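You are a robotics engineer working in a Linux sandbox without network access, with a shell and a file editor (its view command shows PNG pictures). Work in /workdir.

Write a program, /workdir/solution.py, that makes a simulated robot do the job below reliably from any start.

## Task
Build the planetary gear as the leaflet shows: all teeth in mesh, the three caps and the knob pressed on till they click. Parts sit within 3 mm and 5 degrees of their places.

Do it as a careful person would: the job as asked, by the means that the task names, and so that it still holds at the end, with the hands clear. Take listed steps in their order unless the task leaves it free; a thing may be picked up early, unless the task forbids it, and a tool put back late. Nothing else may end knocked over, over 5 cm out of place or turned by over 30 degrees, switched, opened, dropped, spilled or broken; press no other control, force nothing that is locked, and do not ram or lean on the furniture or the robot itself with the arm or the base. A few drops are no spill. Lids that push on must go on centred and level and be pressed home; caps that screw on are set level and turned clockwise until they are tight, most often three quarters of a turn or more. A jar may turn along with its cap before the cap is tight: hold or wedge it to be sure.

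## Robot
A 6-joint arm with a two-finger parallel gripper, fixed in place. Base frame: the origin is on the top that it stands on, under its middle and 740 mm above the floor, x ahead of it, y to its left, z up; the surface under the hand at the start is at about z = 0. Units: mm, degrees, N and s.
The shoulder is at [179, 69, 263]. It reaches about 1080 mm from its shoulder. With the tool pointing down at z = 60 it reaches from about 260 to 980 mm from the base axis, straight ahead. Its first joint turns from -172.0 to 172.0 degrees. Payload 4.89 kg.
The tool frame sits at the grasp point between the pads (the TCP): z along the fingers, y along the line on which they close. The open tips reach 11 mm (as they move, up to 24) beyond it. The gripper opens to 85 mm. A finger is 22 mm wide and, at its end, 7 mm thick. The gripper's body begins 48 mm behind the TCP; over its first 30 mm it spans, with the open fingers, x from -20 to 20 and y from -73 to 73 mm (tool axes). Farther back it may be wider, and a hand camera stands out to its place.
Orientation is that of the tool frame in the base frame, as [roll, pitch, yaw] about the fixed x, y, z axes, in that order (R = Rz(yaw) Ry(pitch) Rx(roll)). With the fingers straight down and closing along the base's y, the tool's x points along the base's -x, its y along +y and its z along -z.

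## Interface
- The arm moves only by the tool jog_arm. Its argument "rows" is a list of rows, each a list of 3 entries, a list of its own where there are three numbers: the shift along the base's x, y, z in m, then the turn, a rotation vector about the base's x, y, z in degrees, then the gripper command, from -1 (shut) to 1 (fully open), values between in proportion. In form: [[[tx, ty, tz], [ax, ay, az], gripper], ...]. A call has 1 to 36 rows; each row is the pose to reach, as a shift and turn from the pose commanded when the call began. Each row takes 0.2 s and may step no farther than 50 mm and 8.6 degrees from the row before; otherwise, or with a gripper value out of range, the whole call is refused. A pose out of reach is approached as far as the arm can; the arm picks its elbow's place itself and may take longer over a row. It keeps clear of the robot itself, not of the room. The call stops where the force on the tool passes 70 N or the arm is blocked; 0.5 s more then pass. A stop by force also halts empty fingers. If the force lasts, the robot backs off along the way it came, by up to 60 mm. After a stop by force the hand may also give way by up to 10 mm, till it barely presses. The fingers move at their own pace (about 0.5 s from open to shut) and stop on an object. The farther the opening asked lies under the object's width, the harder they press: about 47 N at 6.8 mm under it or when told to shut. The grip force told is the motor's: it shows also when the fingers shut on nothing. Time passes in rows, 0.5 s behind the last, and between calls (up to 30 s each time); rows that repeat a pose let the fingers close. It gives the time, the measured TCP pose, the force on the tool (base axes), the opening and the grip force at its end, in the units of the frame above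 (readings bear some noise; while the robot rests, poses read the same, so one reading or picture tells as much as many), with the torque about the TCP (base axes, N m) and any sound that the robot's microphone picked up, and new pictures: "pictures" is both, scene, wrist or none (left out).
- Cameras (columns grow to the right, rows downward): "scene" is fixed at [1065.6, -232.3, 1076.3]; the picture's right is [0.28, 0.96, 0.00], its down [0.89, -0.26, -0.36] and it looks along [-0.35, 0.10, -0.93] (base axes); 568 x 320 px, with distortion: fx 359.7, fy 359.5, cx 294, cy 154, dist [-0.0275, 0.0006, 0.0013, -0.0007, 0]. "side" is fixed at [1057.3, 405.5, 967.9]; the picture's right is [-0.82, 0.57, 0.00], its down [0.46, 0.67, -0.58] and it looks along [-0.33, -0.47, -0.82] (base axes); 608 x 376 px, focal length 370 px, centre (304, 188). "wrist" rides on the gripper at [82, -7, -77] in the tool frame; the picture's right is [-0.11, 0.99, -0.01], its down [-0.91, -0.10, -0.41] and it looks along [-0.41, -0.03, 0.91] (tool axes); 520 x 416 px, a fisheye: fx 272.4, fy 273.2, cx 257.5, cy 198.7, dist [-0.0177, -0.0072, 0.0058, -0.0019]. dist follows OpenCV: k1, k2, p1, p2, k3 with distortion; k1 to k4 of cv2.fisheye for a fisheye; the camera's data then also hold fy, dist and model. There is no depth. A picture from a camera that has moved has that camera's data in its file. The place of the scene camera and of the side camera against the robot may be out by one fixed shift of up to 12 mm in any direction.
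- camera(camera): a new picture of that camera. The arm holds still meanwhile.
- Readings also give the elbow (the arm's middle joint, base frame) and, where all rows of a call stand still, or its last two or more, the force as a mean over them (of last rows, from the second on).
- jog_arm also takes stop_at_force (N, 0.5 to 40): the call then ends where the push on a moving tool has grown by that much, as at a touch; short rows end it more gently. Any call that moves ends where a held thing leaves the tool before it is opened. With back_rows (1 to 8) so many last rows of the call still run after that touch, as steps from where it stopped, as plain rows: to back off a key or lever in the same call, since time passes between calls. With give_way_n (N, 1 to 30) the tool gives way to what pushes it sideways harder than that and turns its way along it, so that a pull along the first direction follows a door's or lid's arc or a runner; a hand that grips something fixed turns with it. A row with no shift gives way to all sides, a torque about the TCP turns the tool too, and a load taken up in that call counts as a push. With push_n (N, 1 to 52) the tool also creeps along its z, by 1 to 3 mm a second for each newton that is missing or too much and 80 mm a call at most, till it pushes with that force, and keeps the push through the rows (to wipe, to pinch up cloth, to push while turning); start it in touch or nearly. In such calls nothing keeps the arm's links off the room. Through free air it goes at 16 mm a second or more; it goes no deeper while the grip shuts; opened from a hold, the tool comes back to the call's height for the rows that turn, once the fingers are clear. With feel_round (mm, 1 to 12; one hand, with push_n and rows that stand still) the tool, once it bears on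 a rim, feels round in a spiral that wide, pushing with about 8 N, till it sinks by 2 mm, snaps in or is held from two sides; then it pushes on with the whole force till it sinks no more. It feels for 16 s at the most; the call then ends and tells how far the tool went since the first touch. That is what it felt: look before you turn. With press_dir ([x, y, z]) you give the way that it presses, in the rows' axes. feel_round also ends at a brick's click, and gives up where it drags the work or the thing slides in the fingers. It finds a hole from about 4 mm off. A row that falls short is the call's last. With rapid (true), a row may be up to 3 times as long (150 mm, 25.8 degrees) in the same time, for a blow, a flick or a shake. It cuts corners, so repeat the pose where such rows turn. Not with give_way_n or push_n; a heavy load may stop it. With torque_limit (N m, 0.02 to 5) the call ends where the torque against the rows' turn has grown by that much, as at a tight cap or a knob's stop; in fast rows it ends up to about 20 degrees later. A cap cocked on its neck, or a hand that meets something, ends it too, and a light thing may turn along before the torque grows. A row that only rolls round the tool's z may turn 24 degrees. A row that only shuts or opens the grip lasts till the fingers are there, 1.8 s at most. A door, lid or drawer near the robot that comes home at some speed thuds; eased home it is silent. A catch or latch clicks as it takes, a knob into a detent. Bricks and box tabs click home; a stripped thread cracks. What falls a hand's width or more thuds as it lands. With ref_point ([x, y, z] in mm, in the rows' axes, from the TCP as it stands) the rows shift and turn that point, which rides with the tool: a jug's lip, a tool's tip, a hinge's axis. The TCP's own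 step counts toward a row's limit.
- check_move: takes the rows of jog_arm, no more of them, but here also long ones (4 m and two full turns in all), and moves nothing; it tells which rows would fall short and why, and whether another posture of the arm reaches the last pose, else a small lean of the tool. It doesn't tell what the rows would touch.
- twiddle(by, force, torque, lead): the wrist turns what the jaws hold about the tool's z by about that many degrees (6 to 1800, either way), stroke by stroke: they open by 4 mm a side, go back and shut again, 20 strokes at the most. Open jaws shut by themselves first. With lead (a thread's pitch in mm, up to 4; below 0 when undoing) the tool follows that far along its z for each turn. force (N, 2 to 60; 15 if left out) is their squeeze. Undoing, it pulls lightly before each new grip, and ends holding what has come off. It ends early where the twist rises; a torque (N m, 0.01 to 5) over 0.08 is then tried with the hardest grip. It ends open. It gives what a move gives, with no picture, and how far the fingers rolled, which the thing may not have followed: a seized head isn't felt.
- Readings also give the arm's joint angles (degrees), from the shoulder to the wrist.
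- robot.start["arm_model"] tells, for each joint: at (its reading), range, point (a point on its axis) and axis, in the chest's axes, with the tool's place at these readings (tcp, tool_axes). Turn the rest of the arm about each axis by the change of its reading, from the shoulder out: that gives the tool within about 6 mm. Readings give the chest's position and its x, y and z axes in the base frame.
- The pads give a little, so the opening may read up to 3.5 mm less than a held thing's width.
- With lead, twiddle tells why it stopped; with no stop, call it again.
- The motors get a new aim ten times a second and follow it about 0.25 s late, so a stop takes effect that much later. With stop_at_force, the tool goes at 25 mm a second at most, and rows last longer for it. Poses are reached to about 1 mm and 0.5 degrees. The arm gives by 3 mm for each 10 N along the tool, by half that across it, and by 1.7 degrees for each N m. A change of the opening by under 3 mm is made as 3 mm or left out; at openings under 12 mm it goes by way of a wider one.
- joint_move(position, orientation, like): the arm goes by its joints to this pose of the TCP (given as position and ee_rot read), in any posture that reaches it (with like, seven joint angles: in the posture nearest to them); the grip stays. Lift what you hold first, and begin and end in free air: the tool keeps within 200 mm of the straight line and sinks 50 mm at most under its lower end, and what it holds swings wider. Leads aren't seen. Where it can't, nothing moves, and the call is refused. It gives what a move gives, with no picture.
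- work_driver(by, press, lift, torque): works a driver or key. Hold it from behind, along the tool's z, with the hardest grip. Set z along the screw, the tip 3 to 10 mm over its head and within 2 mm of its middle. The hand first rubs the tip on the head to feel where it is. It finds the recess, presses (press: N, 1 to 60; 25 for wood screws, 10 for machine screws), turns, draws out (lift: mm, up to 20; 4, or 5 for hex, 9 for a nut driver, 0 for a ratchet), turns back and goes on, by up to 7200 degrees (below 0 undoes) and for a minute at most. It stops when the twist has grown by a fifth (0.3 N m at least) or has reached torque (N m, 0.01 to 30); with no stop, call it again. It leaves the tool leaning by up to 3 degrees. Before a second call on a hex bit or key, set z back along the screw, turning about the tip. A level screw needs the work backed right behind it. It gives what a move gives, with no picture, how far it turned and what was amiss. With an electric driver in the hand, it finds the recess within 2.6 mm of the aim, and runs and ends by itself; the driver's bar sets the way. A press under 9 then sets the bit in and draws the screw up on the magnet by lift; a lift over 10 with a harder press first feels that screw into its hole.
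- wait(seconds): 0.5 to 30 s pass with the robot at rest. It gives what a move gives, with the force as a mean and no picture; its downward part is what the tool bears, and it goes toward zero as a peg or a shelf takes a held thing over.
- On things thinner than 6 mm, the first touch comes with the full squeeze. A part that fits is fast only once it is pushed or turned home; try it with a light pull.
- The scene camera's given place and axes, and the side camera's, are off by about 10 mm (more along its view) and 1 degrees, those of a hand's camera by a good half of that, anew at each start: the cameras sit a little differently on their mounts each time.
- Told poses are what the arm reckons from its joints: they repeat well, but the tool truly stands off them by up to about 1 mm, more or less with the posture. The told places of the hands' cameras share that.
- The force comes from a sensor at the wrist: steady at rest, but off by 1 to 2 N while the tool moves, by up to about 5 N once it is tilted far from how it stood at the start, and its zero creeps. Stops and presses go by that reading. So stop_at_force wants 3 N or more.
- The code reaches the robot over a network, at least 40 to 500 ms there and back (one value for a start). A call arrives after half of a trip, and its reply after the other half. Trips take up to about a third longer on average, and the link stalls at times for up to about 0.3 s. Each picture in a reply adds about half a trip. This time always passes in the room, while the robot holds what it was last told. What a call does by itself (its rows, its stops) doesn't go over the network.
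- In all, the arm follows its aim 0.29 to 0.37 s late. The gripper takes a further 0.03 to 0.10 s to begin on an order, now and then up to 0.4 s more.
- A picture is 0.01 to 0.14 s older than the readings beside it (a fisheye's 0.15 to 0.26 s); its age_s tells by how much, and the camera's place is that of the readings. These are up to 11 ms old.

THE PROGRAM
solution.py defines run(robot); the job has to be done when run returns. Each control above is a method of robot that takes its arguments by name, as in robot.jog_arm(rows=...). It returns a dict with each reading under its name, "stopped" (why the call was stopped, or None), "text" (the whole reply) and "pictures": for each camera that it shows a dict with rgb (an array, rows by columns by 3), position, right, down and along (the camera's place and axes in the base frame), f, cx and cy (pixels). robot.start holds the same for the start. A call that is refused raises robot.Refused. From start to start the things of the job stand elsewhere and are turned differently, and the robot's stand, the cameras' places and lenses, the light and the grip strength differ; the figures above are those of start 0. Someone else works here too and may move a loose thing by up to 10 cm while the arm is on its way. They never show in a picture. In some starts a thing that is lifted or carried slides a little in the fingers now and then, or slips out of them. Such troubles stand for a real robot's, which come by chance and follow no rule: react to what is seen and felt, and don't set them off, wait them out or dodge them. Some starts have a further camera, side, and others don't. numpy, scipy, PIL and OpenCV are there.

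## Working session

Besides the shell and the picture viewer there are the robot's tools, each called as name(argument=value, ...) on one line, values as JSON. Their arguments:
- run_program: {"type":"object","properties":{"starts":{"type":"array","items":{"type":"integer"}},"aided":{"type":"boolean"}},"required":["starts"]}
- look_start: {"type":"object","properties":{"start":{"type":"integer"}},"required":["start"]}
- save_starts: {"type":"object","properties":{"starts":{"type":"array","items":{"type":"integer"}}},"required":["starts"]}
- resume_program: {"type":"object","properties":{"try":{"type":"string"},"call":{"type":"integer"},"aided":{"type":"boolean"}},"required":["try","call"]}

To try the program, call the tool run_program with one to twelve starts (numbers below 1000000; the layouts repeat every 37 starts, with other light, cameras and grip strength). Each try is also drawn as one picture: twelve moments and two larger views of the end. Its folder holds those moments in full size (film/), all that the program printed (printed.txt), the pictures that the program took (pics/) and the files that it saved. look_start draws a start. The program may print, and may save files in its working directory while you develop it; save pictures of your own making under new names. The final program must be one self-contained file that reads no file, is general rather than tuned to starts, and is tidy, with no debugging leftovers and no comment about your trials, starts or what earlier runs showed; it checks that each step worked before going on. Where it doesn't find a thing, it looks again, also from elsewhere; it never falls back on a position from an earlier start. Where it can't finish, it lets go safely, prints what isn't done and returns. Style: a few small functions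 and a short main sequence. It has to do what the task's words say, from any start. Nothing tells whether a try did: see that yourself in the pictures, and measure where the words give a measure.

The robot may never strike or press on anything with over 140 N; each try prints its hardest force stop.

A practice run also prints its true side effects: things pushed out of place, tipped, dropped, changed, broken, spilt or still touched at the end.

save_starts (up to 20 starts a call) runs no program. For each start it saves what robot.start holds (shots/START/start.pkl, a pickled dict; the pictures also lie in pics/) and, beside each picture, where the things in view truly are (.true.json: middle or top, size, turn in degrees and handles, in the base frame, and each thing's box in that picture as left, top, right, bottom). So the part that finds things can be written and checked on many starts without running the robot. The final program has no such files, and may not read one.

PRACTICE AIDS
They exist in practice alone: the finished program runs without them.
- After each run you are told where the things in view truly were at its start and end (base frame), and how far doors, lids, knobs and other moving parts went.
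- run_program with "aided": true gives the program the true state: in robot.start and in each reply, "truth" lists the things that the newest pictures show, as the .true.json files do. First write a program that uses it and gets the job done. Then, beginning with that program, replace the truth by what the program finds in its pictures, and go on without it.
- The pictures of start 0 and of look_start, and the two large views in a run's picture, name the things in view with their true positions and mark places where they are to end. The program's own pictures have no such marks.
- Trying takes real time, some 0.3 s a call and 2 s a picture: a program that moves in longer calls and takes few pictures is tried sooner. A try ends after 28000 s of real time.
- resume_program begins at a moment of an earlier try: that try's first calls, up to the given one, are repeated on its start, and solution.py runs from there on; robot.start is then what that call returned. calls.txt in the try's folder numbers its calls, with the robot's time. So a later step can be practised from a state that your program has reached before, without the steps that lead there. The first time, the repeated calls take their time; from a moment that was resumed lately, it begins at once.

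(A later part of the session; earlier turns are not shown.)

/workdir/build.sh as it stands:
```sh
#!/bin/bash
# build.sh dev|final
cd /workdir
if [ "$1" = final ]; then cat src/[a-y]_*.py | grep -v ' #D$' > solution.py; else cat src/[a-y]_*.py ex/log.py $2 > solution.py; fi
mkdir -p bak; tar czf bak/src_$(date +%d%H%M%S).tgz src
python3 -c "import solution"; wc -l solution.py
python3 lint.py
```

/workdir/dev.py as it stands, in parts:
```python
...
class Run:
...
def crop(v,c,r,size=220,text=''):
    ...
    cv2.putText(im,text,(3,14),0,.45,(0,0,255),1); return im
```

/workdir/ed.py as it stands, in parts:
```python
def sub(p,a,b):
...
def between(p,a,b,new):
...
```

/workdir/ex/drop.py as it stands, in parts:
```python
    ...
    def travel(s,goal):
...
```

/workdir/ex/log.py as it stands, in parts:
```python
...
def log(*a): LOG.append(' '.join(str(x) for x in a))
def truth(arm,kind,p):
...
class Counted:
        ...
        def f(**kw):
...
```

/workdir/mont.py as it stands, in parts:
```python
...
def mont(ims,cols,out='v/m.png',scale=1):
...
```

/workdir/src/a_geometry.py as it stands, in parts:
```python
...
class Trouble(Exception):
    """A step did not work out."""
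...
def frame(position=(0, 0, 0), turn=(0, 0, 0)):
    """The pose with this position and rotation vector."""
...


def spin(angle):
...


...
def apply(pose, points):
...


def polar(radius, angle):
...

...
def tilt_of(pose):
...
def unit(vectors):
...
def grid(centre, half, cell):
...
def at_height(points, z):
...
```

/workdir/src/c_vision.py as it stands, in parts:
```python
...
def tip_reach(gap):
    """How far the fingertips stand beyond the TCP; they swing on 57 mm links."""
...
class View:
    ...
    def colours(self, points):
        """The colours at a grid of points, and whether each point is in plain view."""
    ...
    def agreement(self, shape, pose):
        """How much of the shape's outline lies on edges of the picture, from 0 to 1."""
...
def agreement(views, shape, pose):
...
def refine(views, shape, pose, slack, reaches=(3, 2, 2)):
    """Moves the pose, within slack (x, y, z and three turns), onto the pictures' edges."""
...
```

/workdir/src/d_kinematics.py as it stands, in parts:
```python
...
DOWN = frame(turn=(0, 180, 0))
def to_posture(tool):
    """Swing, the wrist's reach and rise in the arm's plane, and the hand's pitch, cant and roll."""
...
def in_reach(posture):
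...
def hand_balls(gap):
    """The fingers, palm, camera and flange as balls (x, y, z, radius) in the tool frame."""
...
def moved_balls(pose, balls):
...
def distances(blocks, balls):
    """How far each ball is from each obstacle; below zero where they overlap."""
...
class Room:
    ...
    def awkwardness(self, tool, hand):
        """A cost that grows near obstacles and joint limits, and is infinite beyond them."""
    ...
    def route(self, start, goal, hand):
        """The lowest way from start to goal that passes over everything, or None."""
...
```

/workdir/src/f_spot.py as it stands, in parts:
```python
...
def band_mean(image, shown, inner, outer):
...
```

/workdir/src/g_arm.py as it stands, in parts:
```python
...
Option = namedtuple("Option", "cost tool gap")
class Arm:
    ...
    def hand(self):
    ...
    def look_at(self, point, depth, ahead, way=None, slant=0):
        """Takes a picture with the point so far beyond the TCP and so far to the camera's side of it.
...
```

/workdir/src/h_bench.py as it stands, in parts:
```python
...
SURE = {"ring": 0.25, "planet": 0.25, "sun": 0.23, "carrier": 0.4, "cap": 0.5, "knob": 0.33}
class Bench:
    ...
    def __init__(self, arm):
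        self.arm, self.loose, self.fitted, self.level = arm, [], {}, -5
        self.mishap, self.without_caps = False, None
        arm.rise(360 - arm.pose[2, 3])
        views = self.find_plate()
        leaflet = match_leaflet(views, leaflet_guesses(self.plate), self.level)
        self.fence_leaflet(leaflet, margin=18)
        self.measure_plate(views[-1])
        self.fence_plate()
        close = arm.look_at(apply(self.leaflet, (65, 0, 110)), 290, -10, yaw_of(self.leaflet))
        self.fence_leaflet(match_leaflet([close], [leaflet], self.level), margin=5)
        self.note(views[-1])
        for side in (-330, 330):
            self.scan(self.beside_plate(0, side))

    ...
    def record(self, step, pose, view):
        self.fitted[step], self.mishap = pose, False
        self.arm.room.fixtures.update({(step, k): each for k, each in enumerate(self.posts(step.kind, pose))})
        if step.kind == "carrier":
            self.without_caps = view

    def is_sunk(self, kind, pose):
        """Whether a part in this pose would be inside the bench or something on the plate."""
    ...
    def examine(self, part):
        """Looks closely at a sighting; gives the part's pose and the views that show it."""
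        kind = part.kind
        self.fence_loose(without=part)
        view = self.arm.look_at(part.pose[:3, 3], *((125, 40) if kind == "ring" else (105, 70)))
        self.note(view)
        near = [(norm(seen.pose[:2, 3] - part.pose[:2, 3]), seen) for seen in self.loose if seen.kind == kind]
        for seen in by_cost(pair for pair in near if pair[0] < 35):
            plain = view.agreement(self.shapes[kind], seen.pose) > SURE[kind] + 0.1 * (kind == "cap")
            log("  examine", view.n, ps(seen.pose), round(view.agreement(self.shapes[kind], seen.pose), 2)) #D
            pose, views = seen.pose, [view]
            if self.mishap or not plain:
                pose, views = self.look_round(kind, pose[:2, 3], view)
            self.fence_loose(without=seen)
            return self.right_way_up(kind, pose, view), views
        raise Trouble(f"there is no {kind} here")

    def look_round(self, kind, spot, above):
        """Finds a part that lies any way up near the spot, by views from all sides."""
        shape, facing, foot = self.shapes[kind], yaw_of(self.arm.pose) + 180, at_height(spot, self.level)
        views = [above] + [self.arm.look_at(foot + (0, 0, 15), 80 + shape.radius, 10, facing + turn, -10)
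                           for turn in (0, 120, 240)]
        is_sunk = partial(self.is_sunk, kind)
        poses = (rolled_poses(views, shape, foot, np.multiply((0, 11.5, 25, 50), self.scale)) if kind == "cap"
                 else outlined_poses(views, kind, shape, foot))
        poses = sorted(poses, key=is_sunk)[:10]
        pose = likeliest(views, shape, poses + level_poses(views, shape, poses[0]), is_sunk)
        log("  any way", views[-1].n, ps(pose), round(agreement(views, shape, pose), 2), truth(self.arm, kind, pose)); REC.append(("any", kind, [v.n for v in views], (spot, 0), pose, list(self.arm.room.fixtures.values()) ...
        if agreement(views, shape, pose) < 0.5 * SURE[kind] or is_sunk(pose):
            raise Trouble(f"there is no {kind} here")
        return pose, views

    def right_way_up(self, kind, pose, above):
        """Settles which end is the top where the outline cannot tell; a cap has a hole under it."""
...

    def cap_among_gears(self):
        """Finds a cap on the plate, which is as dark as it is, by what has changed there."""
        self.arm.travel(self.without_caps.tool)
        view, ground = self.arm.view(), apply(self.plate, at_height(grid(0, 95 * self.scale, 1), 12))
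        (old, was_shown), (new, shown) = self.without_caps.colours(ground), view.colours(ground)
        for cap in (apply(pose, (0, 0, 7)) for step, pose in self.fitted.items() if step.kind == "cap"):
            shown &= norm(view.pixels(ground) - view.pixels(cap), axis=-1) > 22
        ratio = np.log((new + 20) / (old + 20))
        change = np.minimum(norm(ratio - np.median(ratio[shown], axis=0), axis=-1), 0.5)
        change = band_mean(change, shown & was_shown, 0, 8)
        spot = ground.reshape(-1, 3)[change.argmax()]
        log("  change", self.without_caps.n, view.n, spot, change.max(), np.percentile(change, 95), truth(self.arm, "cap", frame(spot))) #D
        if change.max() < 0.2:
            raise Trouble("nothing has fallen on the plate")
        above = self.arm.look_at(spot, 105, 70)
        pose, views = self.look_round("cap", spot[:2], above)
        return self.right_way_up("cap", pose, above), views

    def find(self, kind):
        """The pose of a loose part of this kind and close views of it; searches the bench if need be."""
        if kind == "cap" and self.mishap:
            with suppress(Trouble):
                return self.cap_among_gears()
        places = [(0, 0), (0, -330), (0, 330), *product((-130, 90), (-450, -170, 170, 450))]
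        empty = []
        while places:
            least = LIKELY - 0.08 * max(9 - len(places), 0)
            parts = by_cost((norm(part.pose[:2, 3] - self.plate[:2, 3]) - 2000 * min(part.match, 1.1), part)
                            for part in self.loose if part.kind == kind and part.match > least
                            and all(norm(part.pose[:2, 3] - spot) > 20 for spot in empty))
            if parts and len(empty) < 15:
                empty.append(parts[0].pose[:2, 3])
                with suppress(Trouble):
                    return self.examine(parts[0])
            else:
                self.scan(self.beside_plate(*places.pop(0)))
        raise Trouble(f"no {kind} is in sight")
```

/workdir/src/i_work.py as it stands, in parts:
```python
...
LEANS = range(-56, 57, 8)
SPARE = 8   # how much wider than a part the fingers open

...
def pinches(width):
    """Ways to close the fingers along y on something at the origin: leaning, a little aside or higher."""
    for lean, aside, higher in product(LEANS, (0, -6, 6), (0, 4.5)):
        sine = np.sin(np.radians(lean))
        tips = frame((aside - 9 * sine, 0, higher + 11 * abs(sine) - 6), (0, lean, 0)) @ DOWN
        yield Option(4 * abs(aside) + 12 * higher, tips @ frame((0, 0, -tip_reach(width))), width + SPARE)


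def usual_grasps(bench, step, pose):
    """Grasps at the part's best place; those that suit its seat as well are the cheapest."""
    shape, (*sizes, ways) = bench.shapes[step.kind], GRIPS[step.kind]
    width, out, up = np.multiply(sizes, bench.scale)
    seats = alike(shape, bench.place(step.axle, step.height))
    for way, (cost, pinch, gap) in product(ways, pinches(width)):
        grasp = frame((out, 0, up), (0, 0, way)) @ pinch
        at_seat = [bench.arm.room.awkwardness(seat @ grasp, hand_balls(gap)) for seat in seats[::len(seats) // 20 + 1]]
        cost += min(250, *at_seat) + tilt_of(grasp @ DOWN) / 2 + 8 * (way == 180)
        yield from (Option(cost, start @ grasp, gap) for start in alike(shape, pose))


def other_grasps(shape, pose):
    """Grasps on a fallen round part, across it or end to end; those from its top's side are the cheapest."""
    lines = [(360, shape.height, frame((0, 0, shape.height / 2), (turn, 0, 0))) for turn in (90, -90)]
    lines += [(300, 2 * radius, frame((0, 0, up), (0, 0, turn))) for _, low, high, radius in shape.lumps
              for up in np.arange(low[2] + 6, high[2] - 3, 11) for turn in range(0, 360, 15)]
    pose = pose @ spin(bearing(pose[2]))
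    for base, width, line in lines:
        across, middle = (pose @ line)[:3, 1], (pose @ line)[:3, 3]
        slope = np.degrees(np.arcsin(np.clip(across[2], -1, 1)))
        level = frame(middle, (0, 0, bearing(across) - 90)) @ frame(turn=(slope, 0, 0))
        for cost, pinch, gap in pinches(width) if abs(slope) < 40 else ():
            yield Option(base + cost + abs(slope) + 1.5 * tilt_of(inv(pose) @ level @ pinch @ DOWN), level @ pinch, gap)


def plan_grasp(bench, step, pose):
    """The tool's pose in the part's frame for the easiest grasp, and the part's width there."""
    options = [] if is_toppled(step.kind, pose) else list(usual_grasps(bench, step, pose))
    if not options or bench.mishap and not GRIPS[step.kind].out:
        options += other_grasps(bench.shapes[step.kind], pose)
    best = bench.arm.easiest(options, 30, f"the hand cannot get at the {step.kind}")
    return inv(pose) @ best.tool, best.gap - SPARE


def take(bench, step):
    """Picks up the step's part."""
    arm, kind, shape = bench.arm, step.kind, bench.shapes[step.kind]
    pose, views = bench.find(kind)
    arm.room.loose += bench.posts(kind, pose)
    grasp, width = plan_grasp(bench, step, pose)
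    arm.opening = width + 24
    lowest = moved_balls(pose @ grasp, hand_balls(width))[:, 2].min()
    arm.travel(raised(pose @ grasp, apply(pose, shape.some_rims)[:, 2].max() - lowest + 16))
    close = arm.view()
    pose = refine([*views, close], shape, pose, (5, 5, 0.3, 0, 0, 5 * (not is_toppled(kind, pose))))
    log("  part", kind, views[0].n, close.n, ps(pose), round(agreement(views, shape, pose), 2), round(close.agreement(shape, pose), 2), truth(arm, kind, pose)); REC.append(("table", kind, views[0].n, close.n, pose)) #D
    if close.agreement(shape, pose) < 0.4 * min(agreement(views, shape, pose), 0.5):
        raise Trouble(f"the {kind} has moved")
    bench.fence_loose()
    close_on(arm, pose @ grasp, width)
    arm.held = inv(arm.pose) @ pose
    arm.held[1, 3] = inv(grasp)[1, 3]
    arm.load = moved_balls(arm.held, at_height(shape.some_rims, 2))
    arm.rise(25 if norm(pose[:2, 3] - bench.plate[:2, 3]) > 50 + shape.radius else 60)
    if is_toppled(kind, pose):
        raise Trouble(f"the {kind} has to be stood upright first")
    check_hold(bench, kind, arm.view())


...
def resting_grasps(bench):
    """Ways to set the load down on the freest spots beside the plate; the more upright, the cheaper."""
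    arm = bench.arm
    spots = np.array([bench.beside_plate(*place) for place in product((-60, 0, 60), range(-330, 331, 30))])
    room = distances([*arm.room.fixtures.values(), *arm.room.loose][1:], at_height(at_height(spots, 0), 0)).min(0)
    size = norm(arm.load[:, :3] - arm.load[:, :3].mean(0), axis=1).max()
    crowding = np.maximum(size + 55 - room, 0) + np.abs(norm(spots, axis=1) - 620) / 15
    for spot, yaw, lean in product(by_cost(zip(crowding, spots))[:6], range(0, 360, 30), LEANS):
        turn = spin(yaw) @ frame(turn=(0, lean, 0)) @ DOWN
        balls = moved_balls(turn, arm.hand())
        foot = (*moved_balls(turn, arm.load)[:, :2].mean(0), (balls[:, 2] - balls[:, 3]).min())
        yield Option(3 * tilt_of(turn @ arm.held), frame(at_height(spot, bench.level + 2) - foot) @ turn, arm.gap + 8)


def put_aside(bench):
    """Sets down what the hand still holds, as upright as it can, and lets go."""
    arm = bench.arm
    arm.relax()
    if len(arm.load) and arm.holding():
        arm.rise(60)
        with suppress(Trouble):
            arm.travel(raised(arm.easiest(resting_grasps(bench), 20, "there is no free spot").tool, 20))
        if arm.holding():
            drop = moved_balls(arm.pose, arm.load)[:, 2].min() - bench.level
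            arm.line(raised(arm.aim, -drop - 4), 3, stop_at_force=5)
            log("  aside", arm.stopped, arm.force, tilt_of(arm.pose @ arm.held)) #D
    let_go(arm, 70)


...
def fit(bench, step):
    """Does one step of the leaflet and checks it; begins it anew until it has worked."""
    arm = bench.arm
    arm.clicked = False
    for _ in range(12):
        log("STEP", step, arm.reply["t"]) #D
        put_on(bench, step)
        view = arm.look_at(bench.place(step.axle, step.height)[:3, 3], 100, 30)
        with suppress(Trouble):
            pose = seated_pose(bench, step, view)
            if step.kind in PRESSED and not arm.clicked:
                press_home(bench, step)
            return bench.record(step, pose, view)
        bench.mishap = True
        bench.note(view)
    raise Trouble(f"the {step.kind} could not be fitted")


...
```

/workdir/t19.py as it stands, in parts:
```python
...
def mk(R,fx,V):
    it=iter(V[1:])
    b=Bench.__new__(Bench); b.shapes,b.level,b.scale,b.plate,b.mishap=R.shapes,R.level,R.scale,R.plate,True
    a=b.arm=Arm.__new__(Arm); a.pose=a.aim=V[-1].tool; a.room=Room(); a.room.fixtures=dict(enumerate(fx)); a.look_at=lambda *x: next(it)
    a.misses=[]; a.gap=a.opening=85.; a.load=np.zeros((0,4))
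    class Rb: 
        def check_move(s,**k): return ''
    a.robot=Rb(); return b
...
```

```bash
cd /workdir && cat ed.py && cat > e1.py <<'E'
from ed import *
H='h_bench.py'; W='i_work.py'
sub(H,'self.mishap, self.without_caps = False, None','self.mishaps, self.without_caps = set(), None   # kinds that may have fallen; a view of the gears')
sub(H,'self.fitted[step], self.mishap = pose, False','self.fitted[step] = pose')
sub(H,'if self.mishap or not plain:','if kind in self.mishaps or not plain:')
sub(H,'pose, views = self.look_round(kind, pose[:2, 3], view)','pose, views = self.look_round(kind, pose[:2, 3], view, 0.5 * SURE[kind])')
sub(H,'def look_round(self, kind, spot, above):','def look_round(self, kind, spot, above, least):')
sub(H,'if agreement(views, shape, pose) < 0.5 * SURE[kind] or is_sunk(pose):','if agreement(views, shape, pose) < least or is_sunk(pose):')
between(H,'    def cap_among_gears(self):','    def find(self, kind):','''    def cap_among_gears(self):
        """Finds a cap on the plate, which is nearly as dark, by what has grown darker there."""
        self.arm.travel(self.without_caps.tool)
        view, ground = self.arm.view(), apply(self.plate, at_height(grid(0, 95 * self.scale, 1), 12))
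        (old, was_shown), (new, shown) = self.without_caps.colours(ground), view.colours(ground)
        eye = view.pose[:3, 3]
        for (step, pose), up in product(self.fitted.items(), (2, 8, 14)):
            if step.kind == "cap":
                shown &= norm(np.cross(unit(ground - eye), apply(pose, (0, 0, up)) - eye), axis=-1) > 10
        darker = np.log((old.max(2) + 20) / (new.max(2) + 20))
        darker = band_mean(np.clip(darker - np.median(darker[shown]), -0.5, 0.5), shown & was_shown, 0, 7)
        spot = ground.reshape(-1, 3)[darker.argmax()]
        log("  change", self.without_caps.n, view.n, spot, darker.max(), truth(self.arm, "cap", frame(spot))) #D
        if darker.max() < 0.19:
            raise Trouble("nothing has fallen on the plate")
        above = self.arm.look_at(spot, 105, 70)
        pose, views = self.look_round("cap", spot[:2], above, 0.16)
        return self.right_way_up("cap", pose, above), views

''')
sub(H,'if kind == "cap" and self.mishap:','if kind == "cap" and kind in self.mishaps:')
sub(W,'if not options or bench.mishap and not','if not options or step.kind in bench.mishaps and not')
sub(W,'bench.mishap = True','bench.mishaps.add(step.kind)')
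sub(W,'''    if close.agreement(shape, pose) < 0.4 * min(agreement(views, shape, pose), 0.5):
''','''    match = close.agreement(shape, refine([close], shape, pose, (2, 2, 0, 0, 0, 0), (5, 3, 2)))
    log("  still", round(match, 2)) #D
    if match < 0.4 * min(agreement(views, shape, pose), 0.5):
''')
E
python3 e1.py; grep -n "def between" -A8 ed.py; grep -n "def find" -B3 -A3 src/h_bench.py; sed -i 's/b.shapes,b.level,b.scale,b.plate,b.mishap=R.shapes,R.level,R.scale,R.plate,True/b.shapes,b.level,b.scale,b.plate,b.mishaps=R.shapes,R.level,R.scale,R.plate,set(SURE)/' t19.py
```

```text
def sub(p,a,b):
    s=open('/workdir/src/'+p).read(); assert s.count(a)==1,(p,a,s.count(a)); open('/workdir/src/'+p,'w').write(s.replace(a,b))
def between(p,a,b,new):
    s=open('/workdir/src/'+p).read(); i=s.index(a); j=s.index(b,i) if b else len(s); open('/workdir/src/'+p,'w').write(s[:i]+new+s[j:])
3:def between(p,a,b,new):
4-    s=open('/workdir/src/'+p).read(); i=s.index(a); j=s.index(b,i) if b else len(s); open('/workdir/src/'+p,'w').write(s[:i]+new+s[j:])
22-        for side in (-330, 330):
23-            self.scan(self.beside_plate(0, side))
24-
25:    def find_plate(self):
26-        arm = self.arm
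27-        for way in (0, -60, 60, -30):
28-            views = arm.room_views() + [arm.view()]
--
202-        pose, views = self.look_round("cap", spot[:2], above, 0.16)
203-        return self.right_way_up("cap", pose, above), views
204-
205:    def find(self, kind):
206-        """The pose of a loose part of this kind and close views of it; searches the bench if need be."""
207-        if kind == "cap" and kind in self.mishaps:
208-            with suppress(Trouble):
```

```bash
cd /workdir && cat > t27.py <<'E'
from dev import *
ims=[]
R=Run('019_start17')
for n in (50,51): ims.append(crop(R.view(n),np.array([256,573,16.]),45,600,str(n)))
mont(ims,2)
E
python3 t27.py
```

```text
(no output)
```

View /workdir/v/m.png

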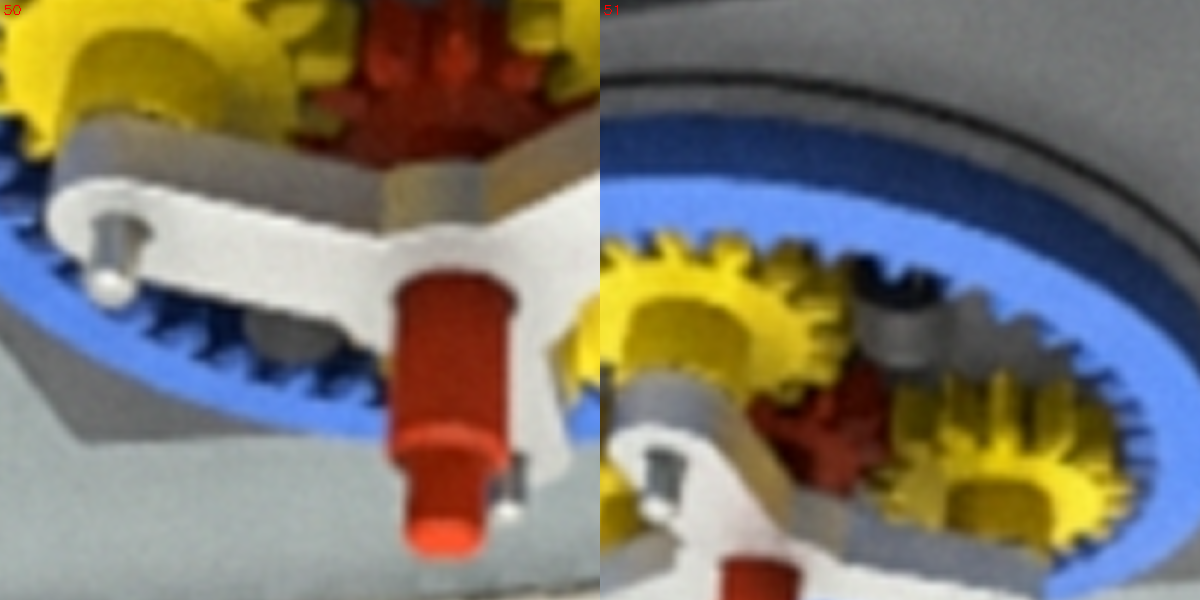

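```bash
cd /workdir && cat > t29.py <<'E'
from t19 import *
import dev
R=Run('019_start17'); e=[e for e in R.rec if e[0]=='any'][-1]; fx=list(e[5]); V=[R.view(n) for n in e[2]]
b=mk(R,fx,V); sh=R.shapes['cap']; s=R.scale
# pockets
def sample_pose(rng,lying):
    while True:
        p=R.plate@frame((*polar(rng.uniform(25,56)*s,rng.uniform(0,360)),0))@spin(rng.uniform(0,360))
        if lying: p=p@frame((0,0,sh.radius),(0,90,0))@frame((0,0,-sh.height/2))
        gears=[f for f in fx if f[14]<9 and f[15]>0]
        def d(p): return distances(gears,moved_balls(p,at_height(np.vstack([sh.some_rims,sh.some_rims*(1,1,0)+(0,0,sh.height/2)]),0))).min()
        if d(p)<-.5: continue
        if lying and rng.random()<.7:
            w=np.cross(p[:3,2],(0,0,1))
            while d(frame(w*.5)@p)>0: p=frame(w*.5)@p
            p=frame(-w*rng.uniform(0,2))@p
        return p
def feas(opts):
    best=-9
    for o in opts:
        g=distances(fx,moved_balls(o.tool,hand_balls(o.gap))).min()
        if g>best and in_reach(to_posture(o.tool)): best=g
    return best
def mkp(asides,highers,spares):
    def pinches(width):
        for lean,aside,higher,sp in product(LEANS,asides,highers,spares):
            sine=np.sin(np.radians(lean))
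            tips=frame((aside-9*sine,0,higher+11*abs(sine)-6),(0,lean,0))@DOWN
            yield Option(0,tips@frame((0,0,-tip_reach(width))),width+sp)
    return pinches
if __name__=='__main__':
  for lying in (1,0):
    rng=np.random.default_rng(0); P=[sample_pose(rng,lying) for _ in range(30 if lying else 12)]
    for cfg in [((0,-6,6),(0,4.5),(8,)),((0,-6,6),(0,4.5),(4,)),((0,-6,6),(4.5,7),(8,)),((0,-6,6),(4.5,7),(4,)),((0,-5,5,-10,10),(4.5,7),(4,))]:
        dev.pinches=mkp(*cfg); f=np.array([feas(other_grasps(sh,p)) for p in P])
        print(lying,cfg,(f>0).mean().round(2),(f>-1).mean().round(2),(f>-2).mean().round(2),flush=True)
E
OMP_NUM_THREADS=1 python3 t29.py
```

```text
1 ((0, -6, 6), (0, 4.5), (8,)) 0.57 0.83 0.97
1 ((0, -6, 6), (0, 4.5), (4,)) 0.9 0.97 0.97
1 ((0, -6, 6), (4.5, 7), (8,)) 0.9 1.0 1.0
1 ((0, -6, 6), (4.5, 7), (4,)) 0.97 1.0 1.0
1 ((0, -5, 5, -10, 10), (4.5, 7), (4,)) 0.97 1.0 1.0
0 ((0, -6, 6), (0, 4.5), (8,)) 0.42 0.75 1.0
0 ((0, -6, 6), (0, 4.5), (4,)) 0.58 0.67 1.0
0 ((0, -6, 6), (4.5, 7), (8,)) 0.75 0.83 1.0
0 ((0, -6, 6), (4.5, 7), (4,)) 0.75 1.0 1.0
0 ((0, -5, 5, -10, 10), (4.5, 7), (4,)) 0.75 1.0 1.0
```

```bash
cd /workdir && cat > e2.py <<'E'
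from ed import *
W='i_work.py'
sub(W,'def pinches(width):','def pinches(width, heights):')
sub(W,'product(LEANS, (0, -6, 6), (0, 4.5)):','product(LEANS, (0, -6, 6), heights):')
sub(W,'product(ways, pinches(width)):','product(ways, pinches(width, (0, 4.5))):')
sub(W,'in pinches(width) if abs','in pinches(width, (0, 4.5, 7)) if abs')
sub(W,'for up in np.arange(low[2] + 6, high[2] - 3, 11) for turn in range(0, 360, 15)]','for up in np.linspace(low[2], high[2], int(high[2] - low[2]) // 9 + 2)[1:-1]\n              for turn in range(0, 360, 15)]')
sub(W,'SPARE = 8 ','SPARE = 6 ')
between(W,'        balls = moved_balls(turn, arm.hand())','def put_aside','''        balls, load = moved_balls(turn, arm.hand()), moved_balls(turn, arm.load)
        foot = (*load[:, :2].mean(0), (balls[:, 2] - balls[:, 3]).min())
        cost = 3 * tilt_of(turn @ arm.held) + 25 * max(load[:, 2].min() - foot[2] - 4, 0)
        yield Option(cost, frame(at_height(spot, bench.level + 2) - foot) @ turn, arm.gap + 8)


''')
E
python3 e2.py; cat > t30.py <<'E'
from t29 import *
for lying in (1,0):
    rng=np.random.default_rng(0); P=[sample_pose(rng,lying) for _ in range(60 if lying else 24)]
    f=np.array([feas(other_grasps(sh,p)) for p in P]); print(lying,(f>0).mean().round(2),(f>-1).mean().round(2),np.sort(f)[:8])
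print(feas(other_grasps(sh,e[4])))
E
OMP_NUM_THREADS=1 python3 t30.py; grep -h "gripped" runs/019*/log.txt | head -5; grep -n "opening\|gap" runs/019_start5/moves.txt | head -5; head -c 1500 runs/019_start5/moves.txt
```

```text
1 0.9 0.97 [-1.56 -1.2  -0.69 -0.31 -0.15 -0.11  0.11  0.63]
0 0.83 1.0 [-0.93 -0.8  -0.44 -0.    1.08  1.65  2.17  2.33]
-0.49244354809112245
  gripped 17.6 17.6 42.2
  gripped 19.2 19.5 40.1
  gripped 19.6 19.5 39.5
  gripped 19.2 19.5 39.3
  gripped 19.2 19.5 39.8
1:0 t 0.0 [464.9, -290.7, 296.5] [180.0, 0.0, 180.0] F [0.0, 0.0, 0.0] gap 85.2 0.1   PIC0
2:1 t 1.7 [465.0, -290.8, 359.9] [180.0, 0.0, 180.0] F [0.6, 0.2, -0.4] gap 85.2 0.1   
3:4 t 3.2 [465.0, -290.9, 359.8] [180.0, 0.0, 180.0] F [0.6, 0.4, -0.7] gap 85.2 0.1   PIC0
4:6 t 4.8 [550.3, -222.1, 360.1] [-179.7, -0.1, -165.0] F [-0.3, 0.5, -0.4] gap 85.2 0.1   
5:7 t 6.1 [550.1, -222.4, 360.3] [-179.8, 0.1, -165.0] F [-0.6, 0.3, -0.2] gap 85.2 0.1   PIC1
0 t 0.0 [464.9, -290.7, 296.5] [180.0, 0.0, 180.0] F [0.0, 0.0, 0.0] gap 85.2 0.1   PIC0
1 t 1.7 [465.0, -290.8, 359.9] [180.0, 0.0, 180.0] F [0.6, 0.2, -0.4] gap 85.2 0.1   
4 t 3.2 [465.0, -290.9, 359.8] [180.0, 0.0, 180.0] F [0.6, 0.4, -0.7] gap 85.2 0.1   PIC0
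6 t 4.8 [550.3, -222.1, 360.1] [-179.7, -0.1, -165.0] F [-0.3, 0.5, -0.4] gap 85.2 0.1   
7 t 6.1 [550.1, -222.4, 360.3] [-179.8, 0.1, -165.0] F [-0.6, 0.3, -0.2] gap 85.2 0.1   PIC1
9 t 22.4 [593.8, -226.2, 159.8] [179.8, -0.1, -165.0] F [0.0, -0.2, -0.4] gap 85.2 0.0   
10 t 23.7 [593.4, -226.3, 160.3] [179.9, 0.1, -165.0] F [0.0, -0.3, -0.9] gap 85.2 0.1   PIC2
12 t 25.3 [641.2, -212.9, 144.5] [-179.8, -20.0, -165.0] F [-0.8, 0.0, -0.1] gap 85.2 0.0   
13 t 26.6 [641.0, -212.9, 144.6] [-179.8, -19.9, -165.0] F [-1.1, 0.0, -0.2] gap 85.2 0.1   PIC3
15 t 30.4 [582.1, -263.1, 157.9] [179.7, 19.8, -74.9] F [0.2, 0.1, -0.6] gap 85.2 0.0   
16 t 31.7 [582.3, -263.0, 157.5] [179.6, 19.8, -75.0] F [0.0, -0.2, -0.3] gap 85.2 0.1   PIC4
18 t 36.6 [539.6, -259.7, 144.3] [164.9, -2.2, 134.9] F [1.3, 0.5, -0.9] gap 85.2 0.1   
19 t 40.6 [505.7, -249.2, 144.5] [-179.8, -20.2, 14.8] F [1.2, 0.3, -0.6] gap 85.2 0.1   
20 t 41.9 [505.8, -249.4, 144.3] [-179.8, -20.1, 14.9] F [1.3, 0.6, -0.8] gap 85.2 0.1   PIC5
22 t 43.8 [580.6, -229.1, 162.1] [179.8, 10.1, 14.8] F [-0.4, -0.6, -0.4] gap 85.2 0.0   
23 t 45.1 [580.5, -229.2, 161.9] [179.8, 10.0, 14.8] F [-0.1, -0.6, -0.3] gap 85.2 0.1   PIC6
25 t 49.9 [597.0, -459.1, 394.5] [-179
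```

```bash
cd /workdir && cat > e3.py <<'E'
from ed import *
between('d_kinematics.py','    def awkwardness(self','    def route(self','''    def awkwardness(self, tool, hand):
        """A cost that grows near obstacles and joint limits; brushing a fixture is the last resort."""
        posture = to_posture(tool)
        if not in_reach(posture):
            return np.inf
        gaps = self.gaps(tool, hand)
        overlap = -gaps[:len(self.fixtures)].min()
        limits = (abs(posture[5]) - 169) / 10, (np.hypot(*posture[1:3]) - 809) / 15, (150 - posture[1]) / 25
        cost = (30 * np.exp(-gaps / 3) + 6 * np.exp(-gaps / 25)).sum() + 8 * np.exp(limits).sum()
        return cost + 1000 * (overlap > 0) if overlap < 1.5 else np.inf

''')
E
python3 e3.py; sed -i 's/^CHANCE=.*/CHANCE=dict(ring=.3,planet=.15,sun=.3,carrier=.3,cap=.4,knob=.6)/' ex/drop.py; cat > ex/dropcap.py <<'E'
E
cat ex/drop.py > ex/dropcap.py; cat >> ex/dropcap.py <<'E'
CHANCE=dict(ring=0,planet=0,sun=0,carrier=0,cap=.55,knob=0)
E
./build.sh dev ex/dropcap.py
```

```text
1450 solution.py
unused: ['__getattr__', '_fit']
```

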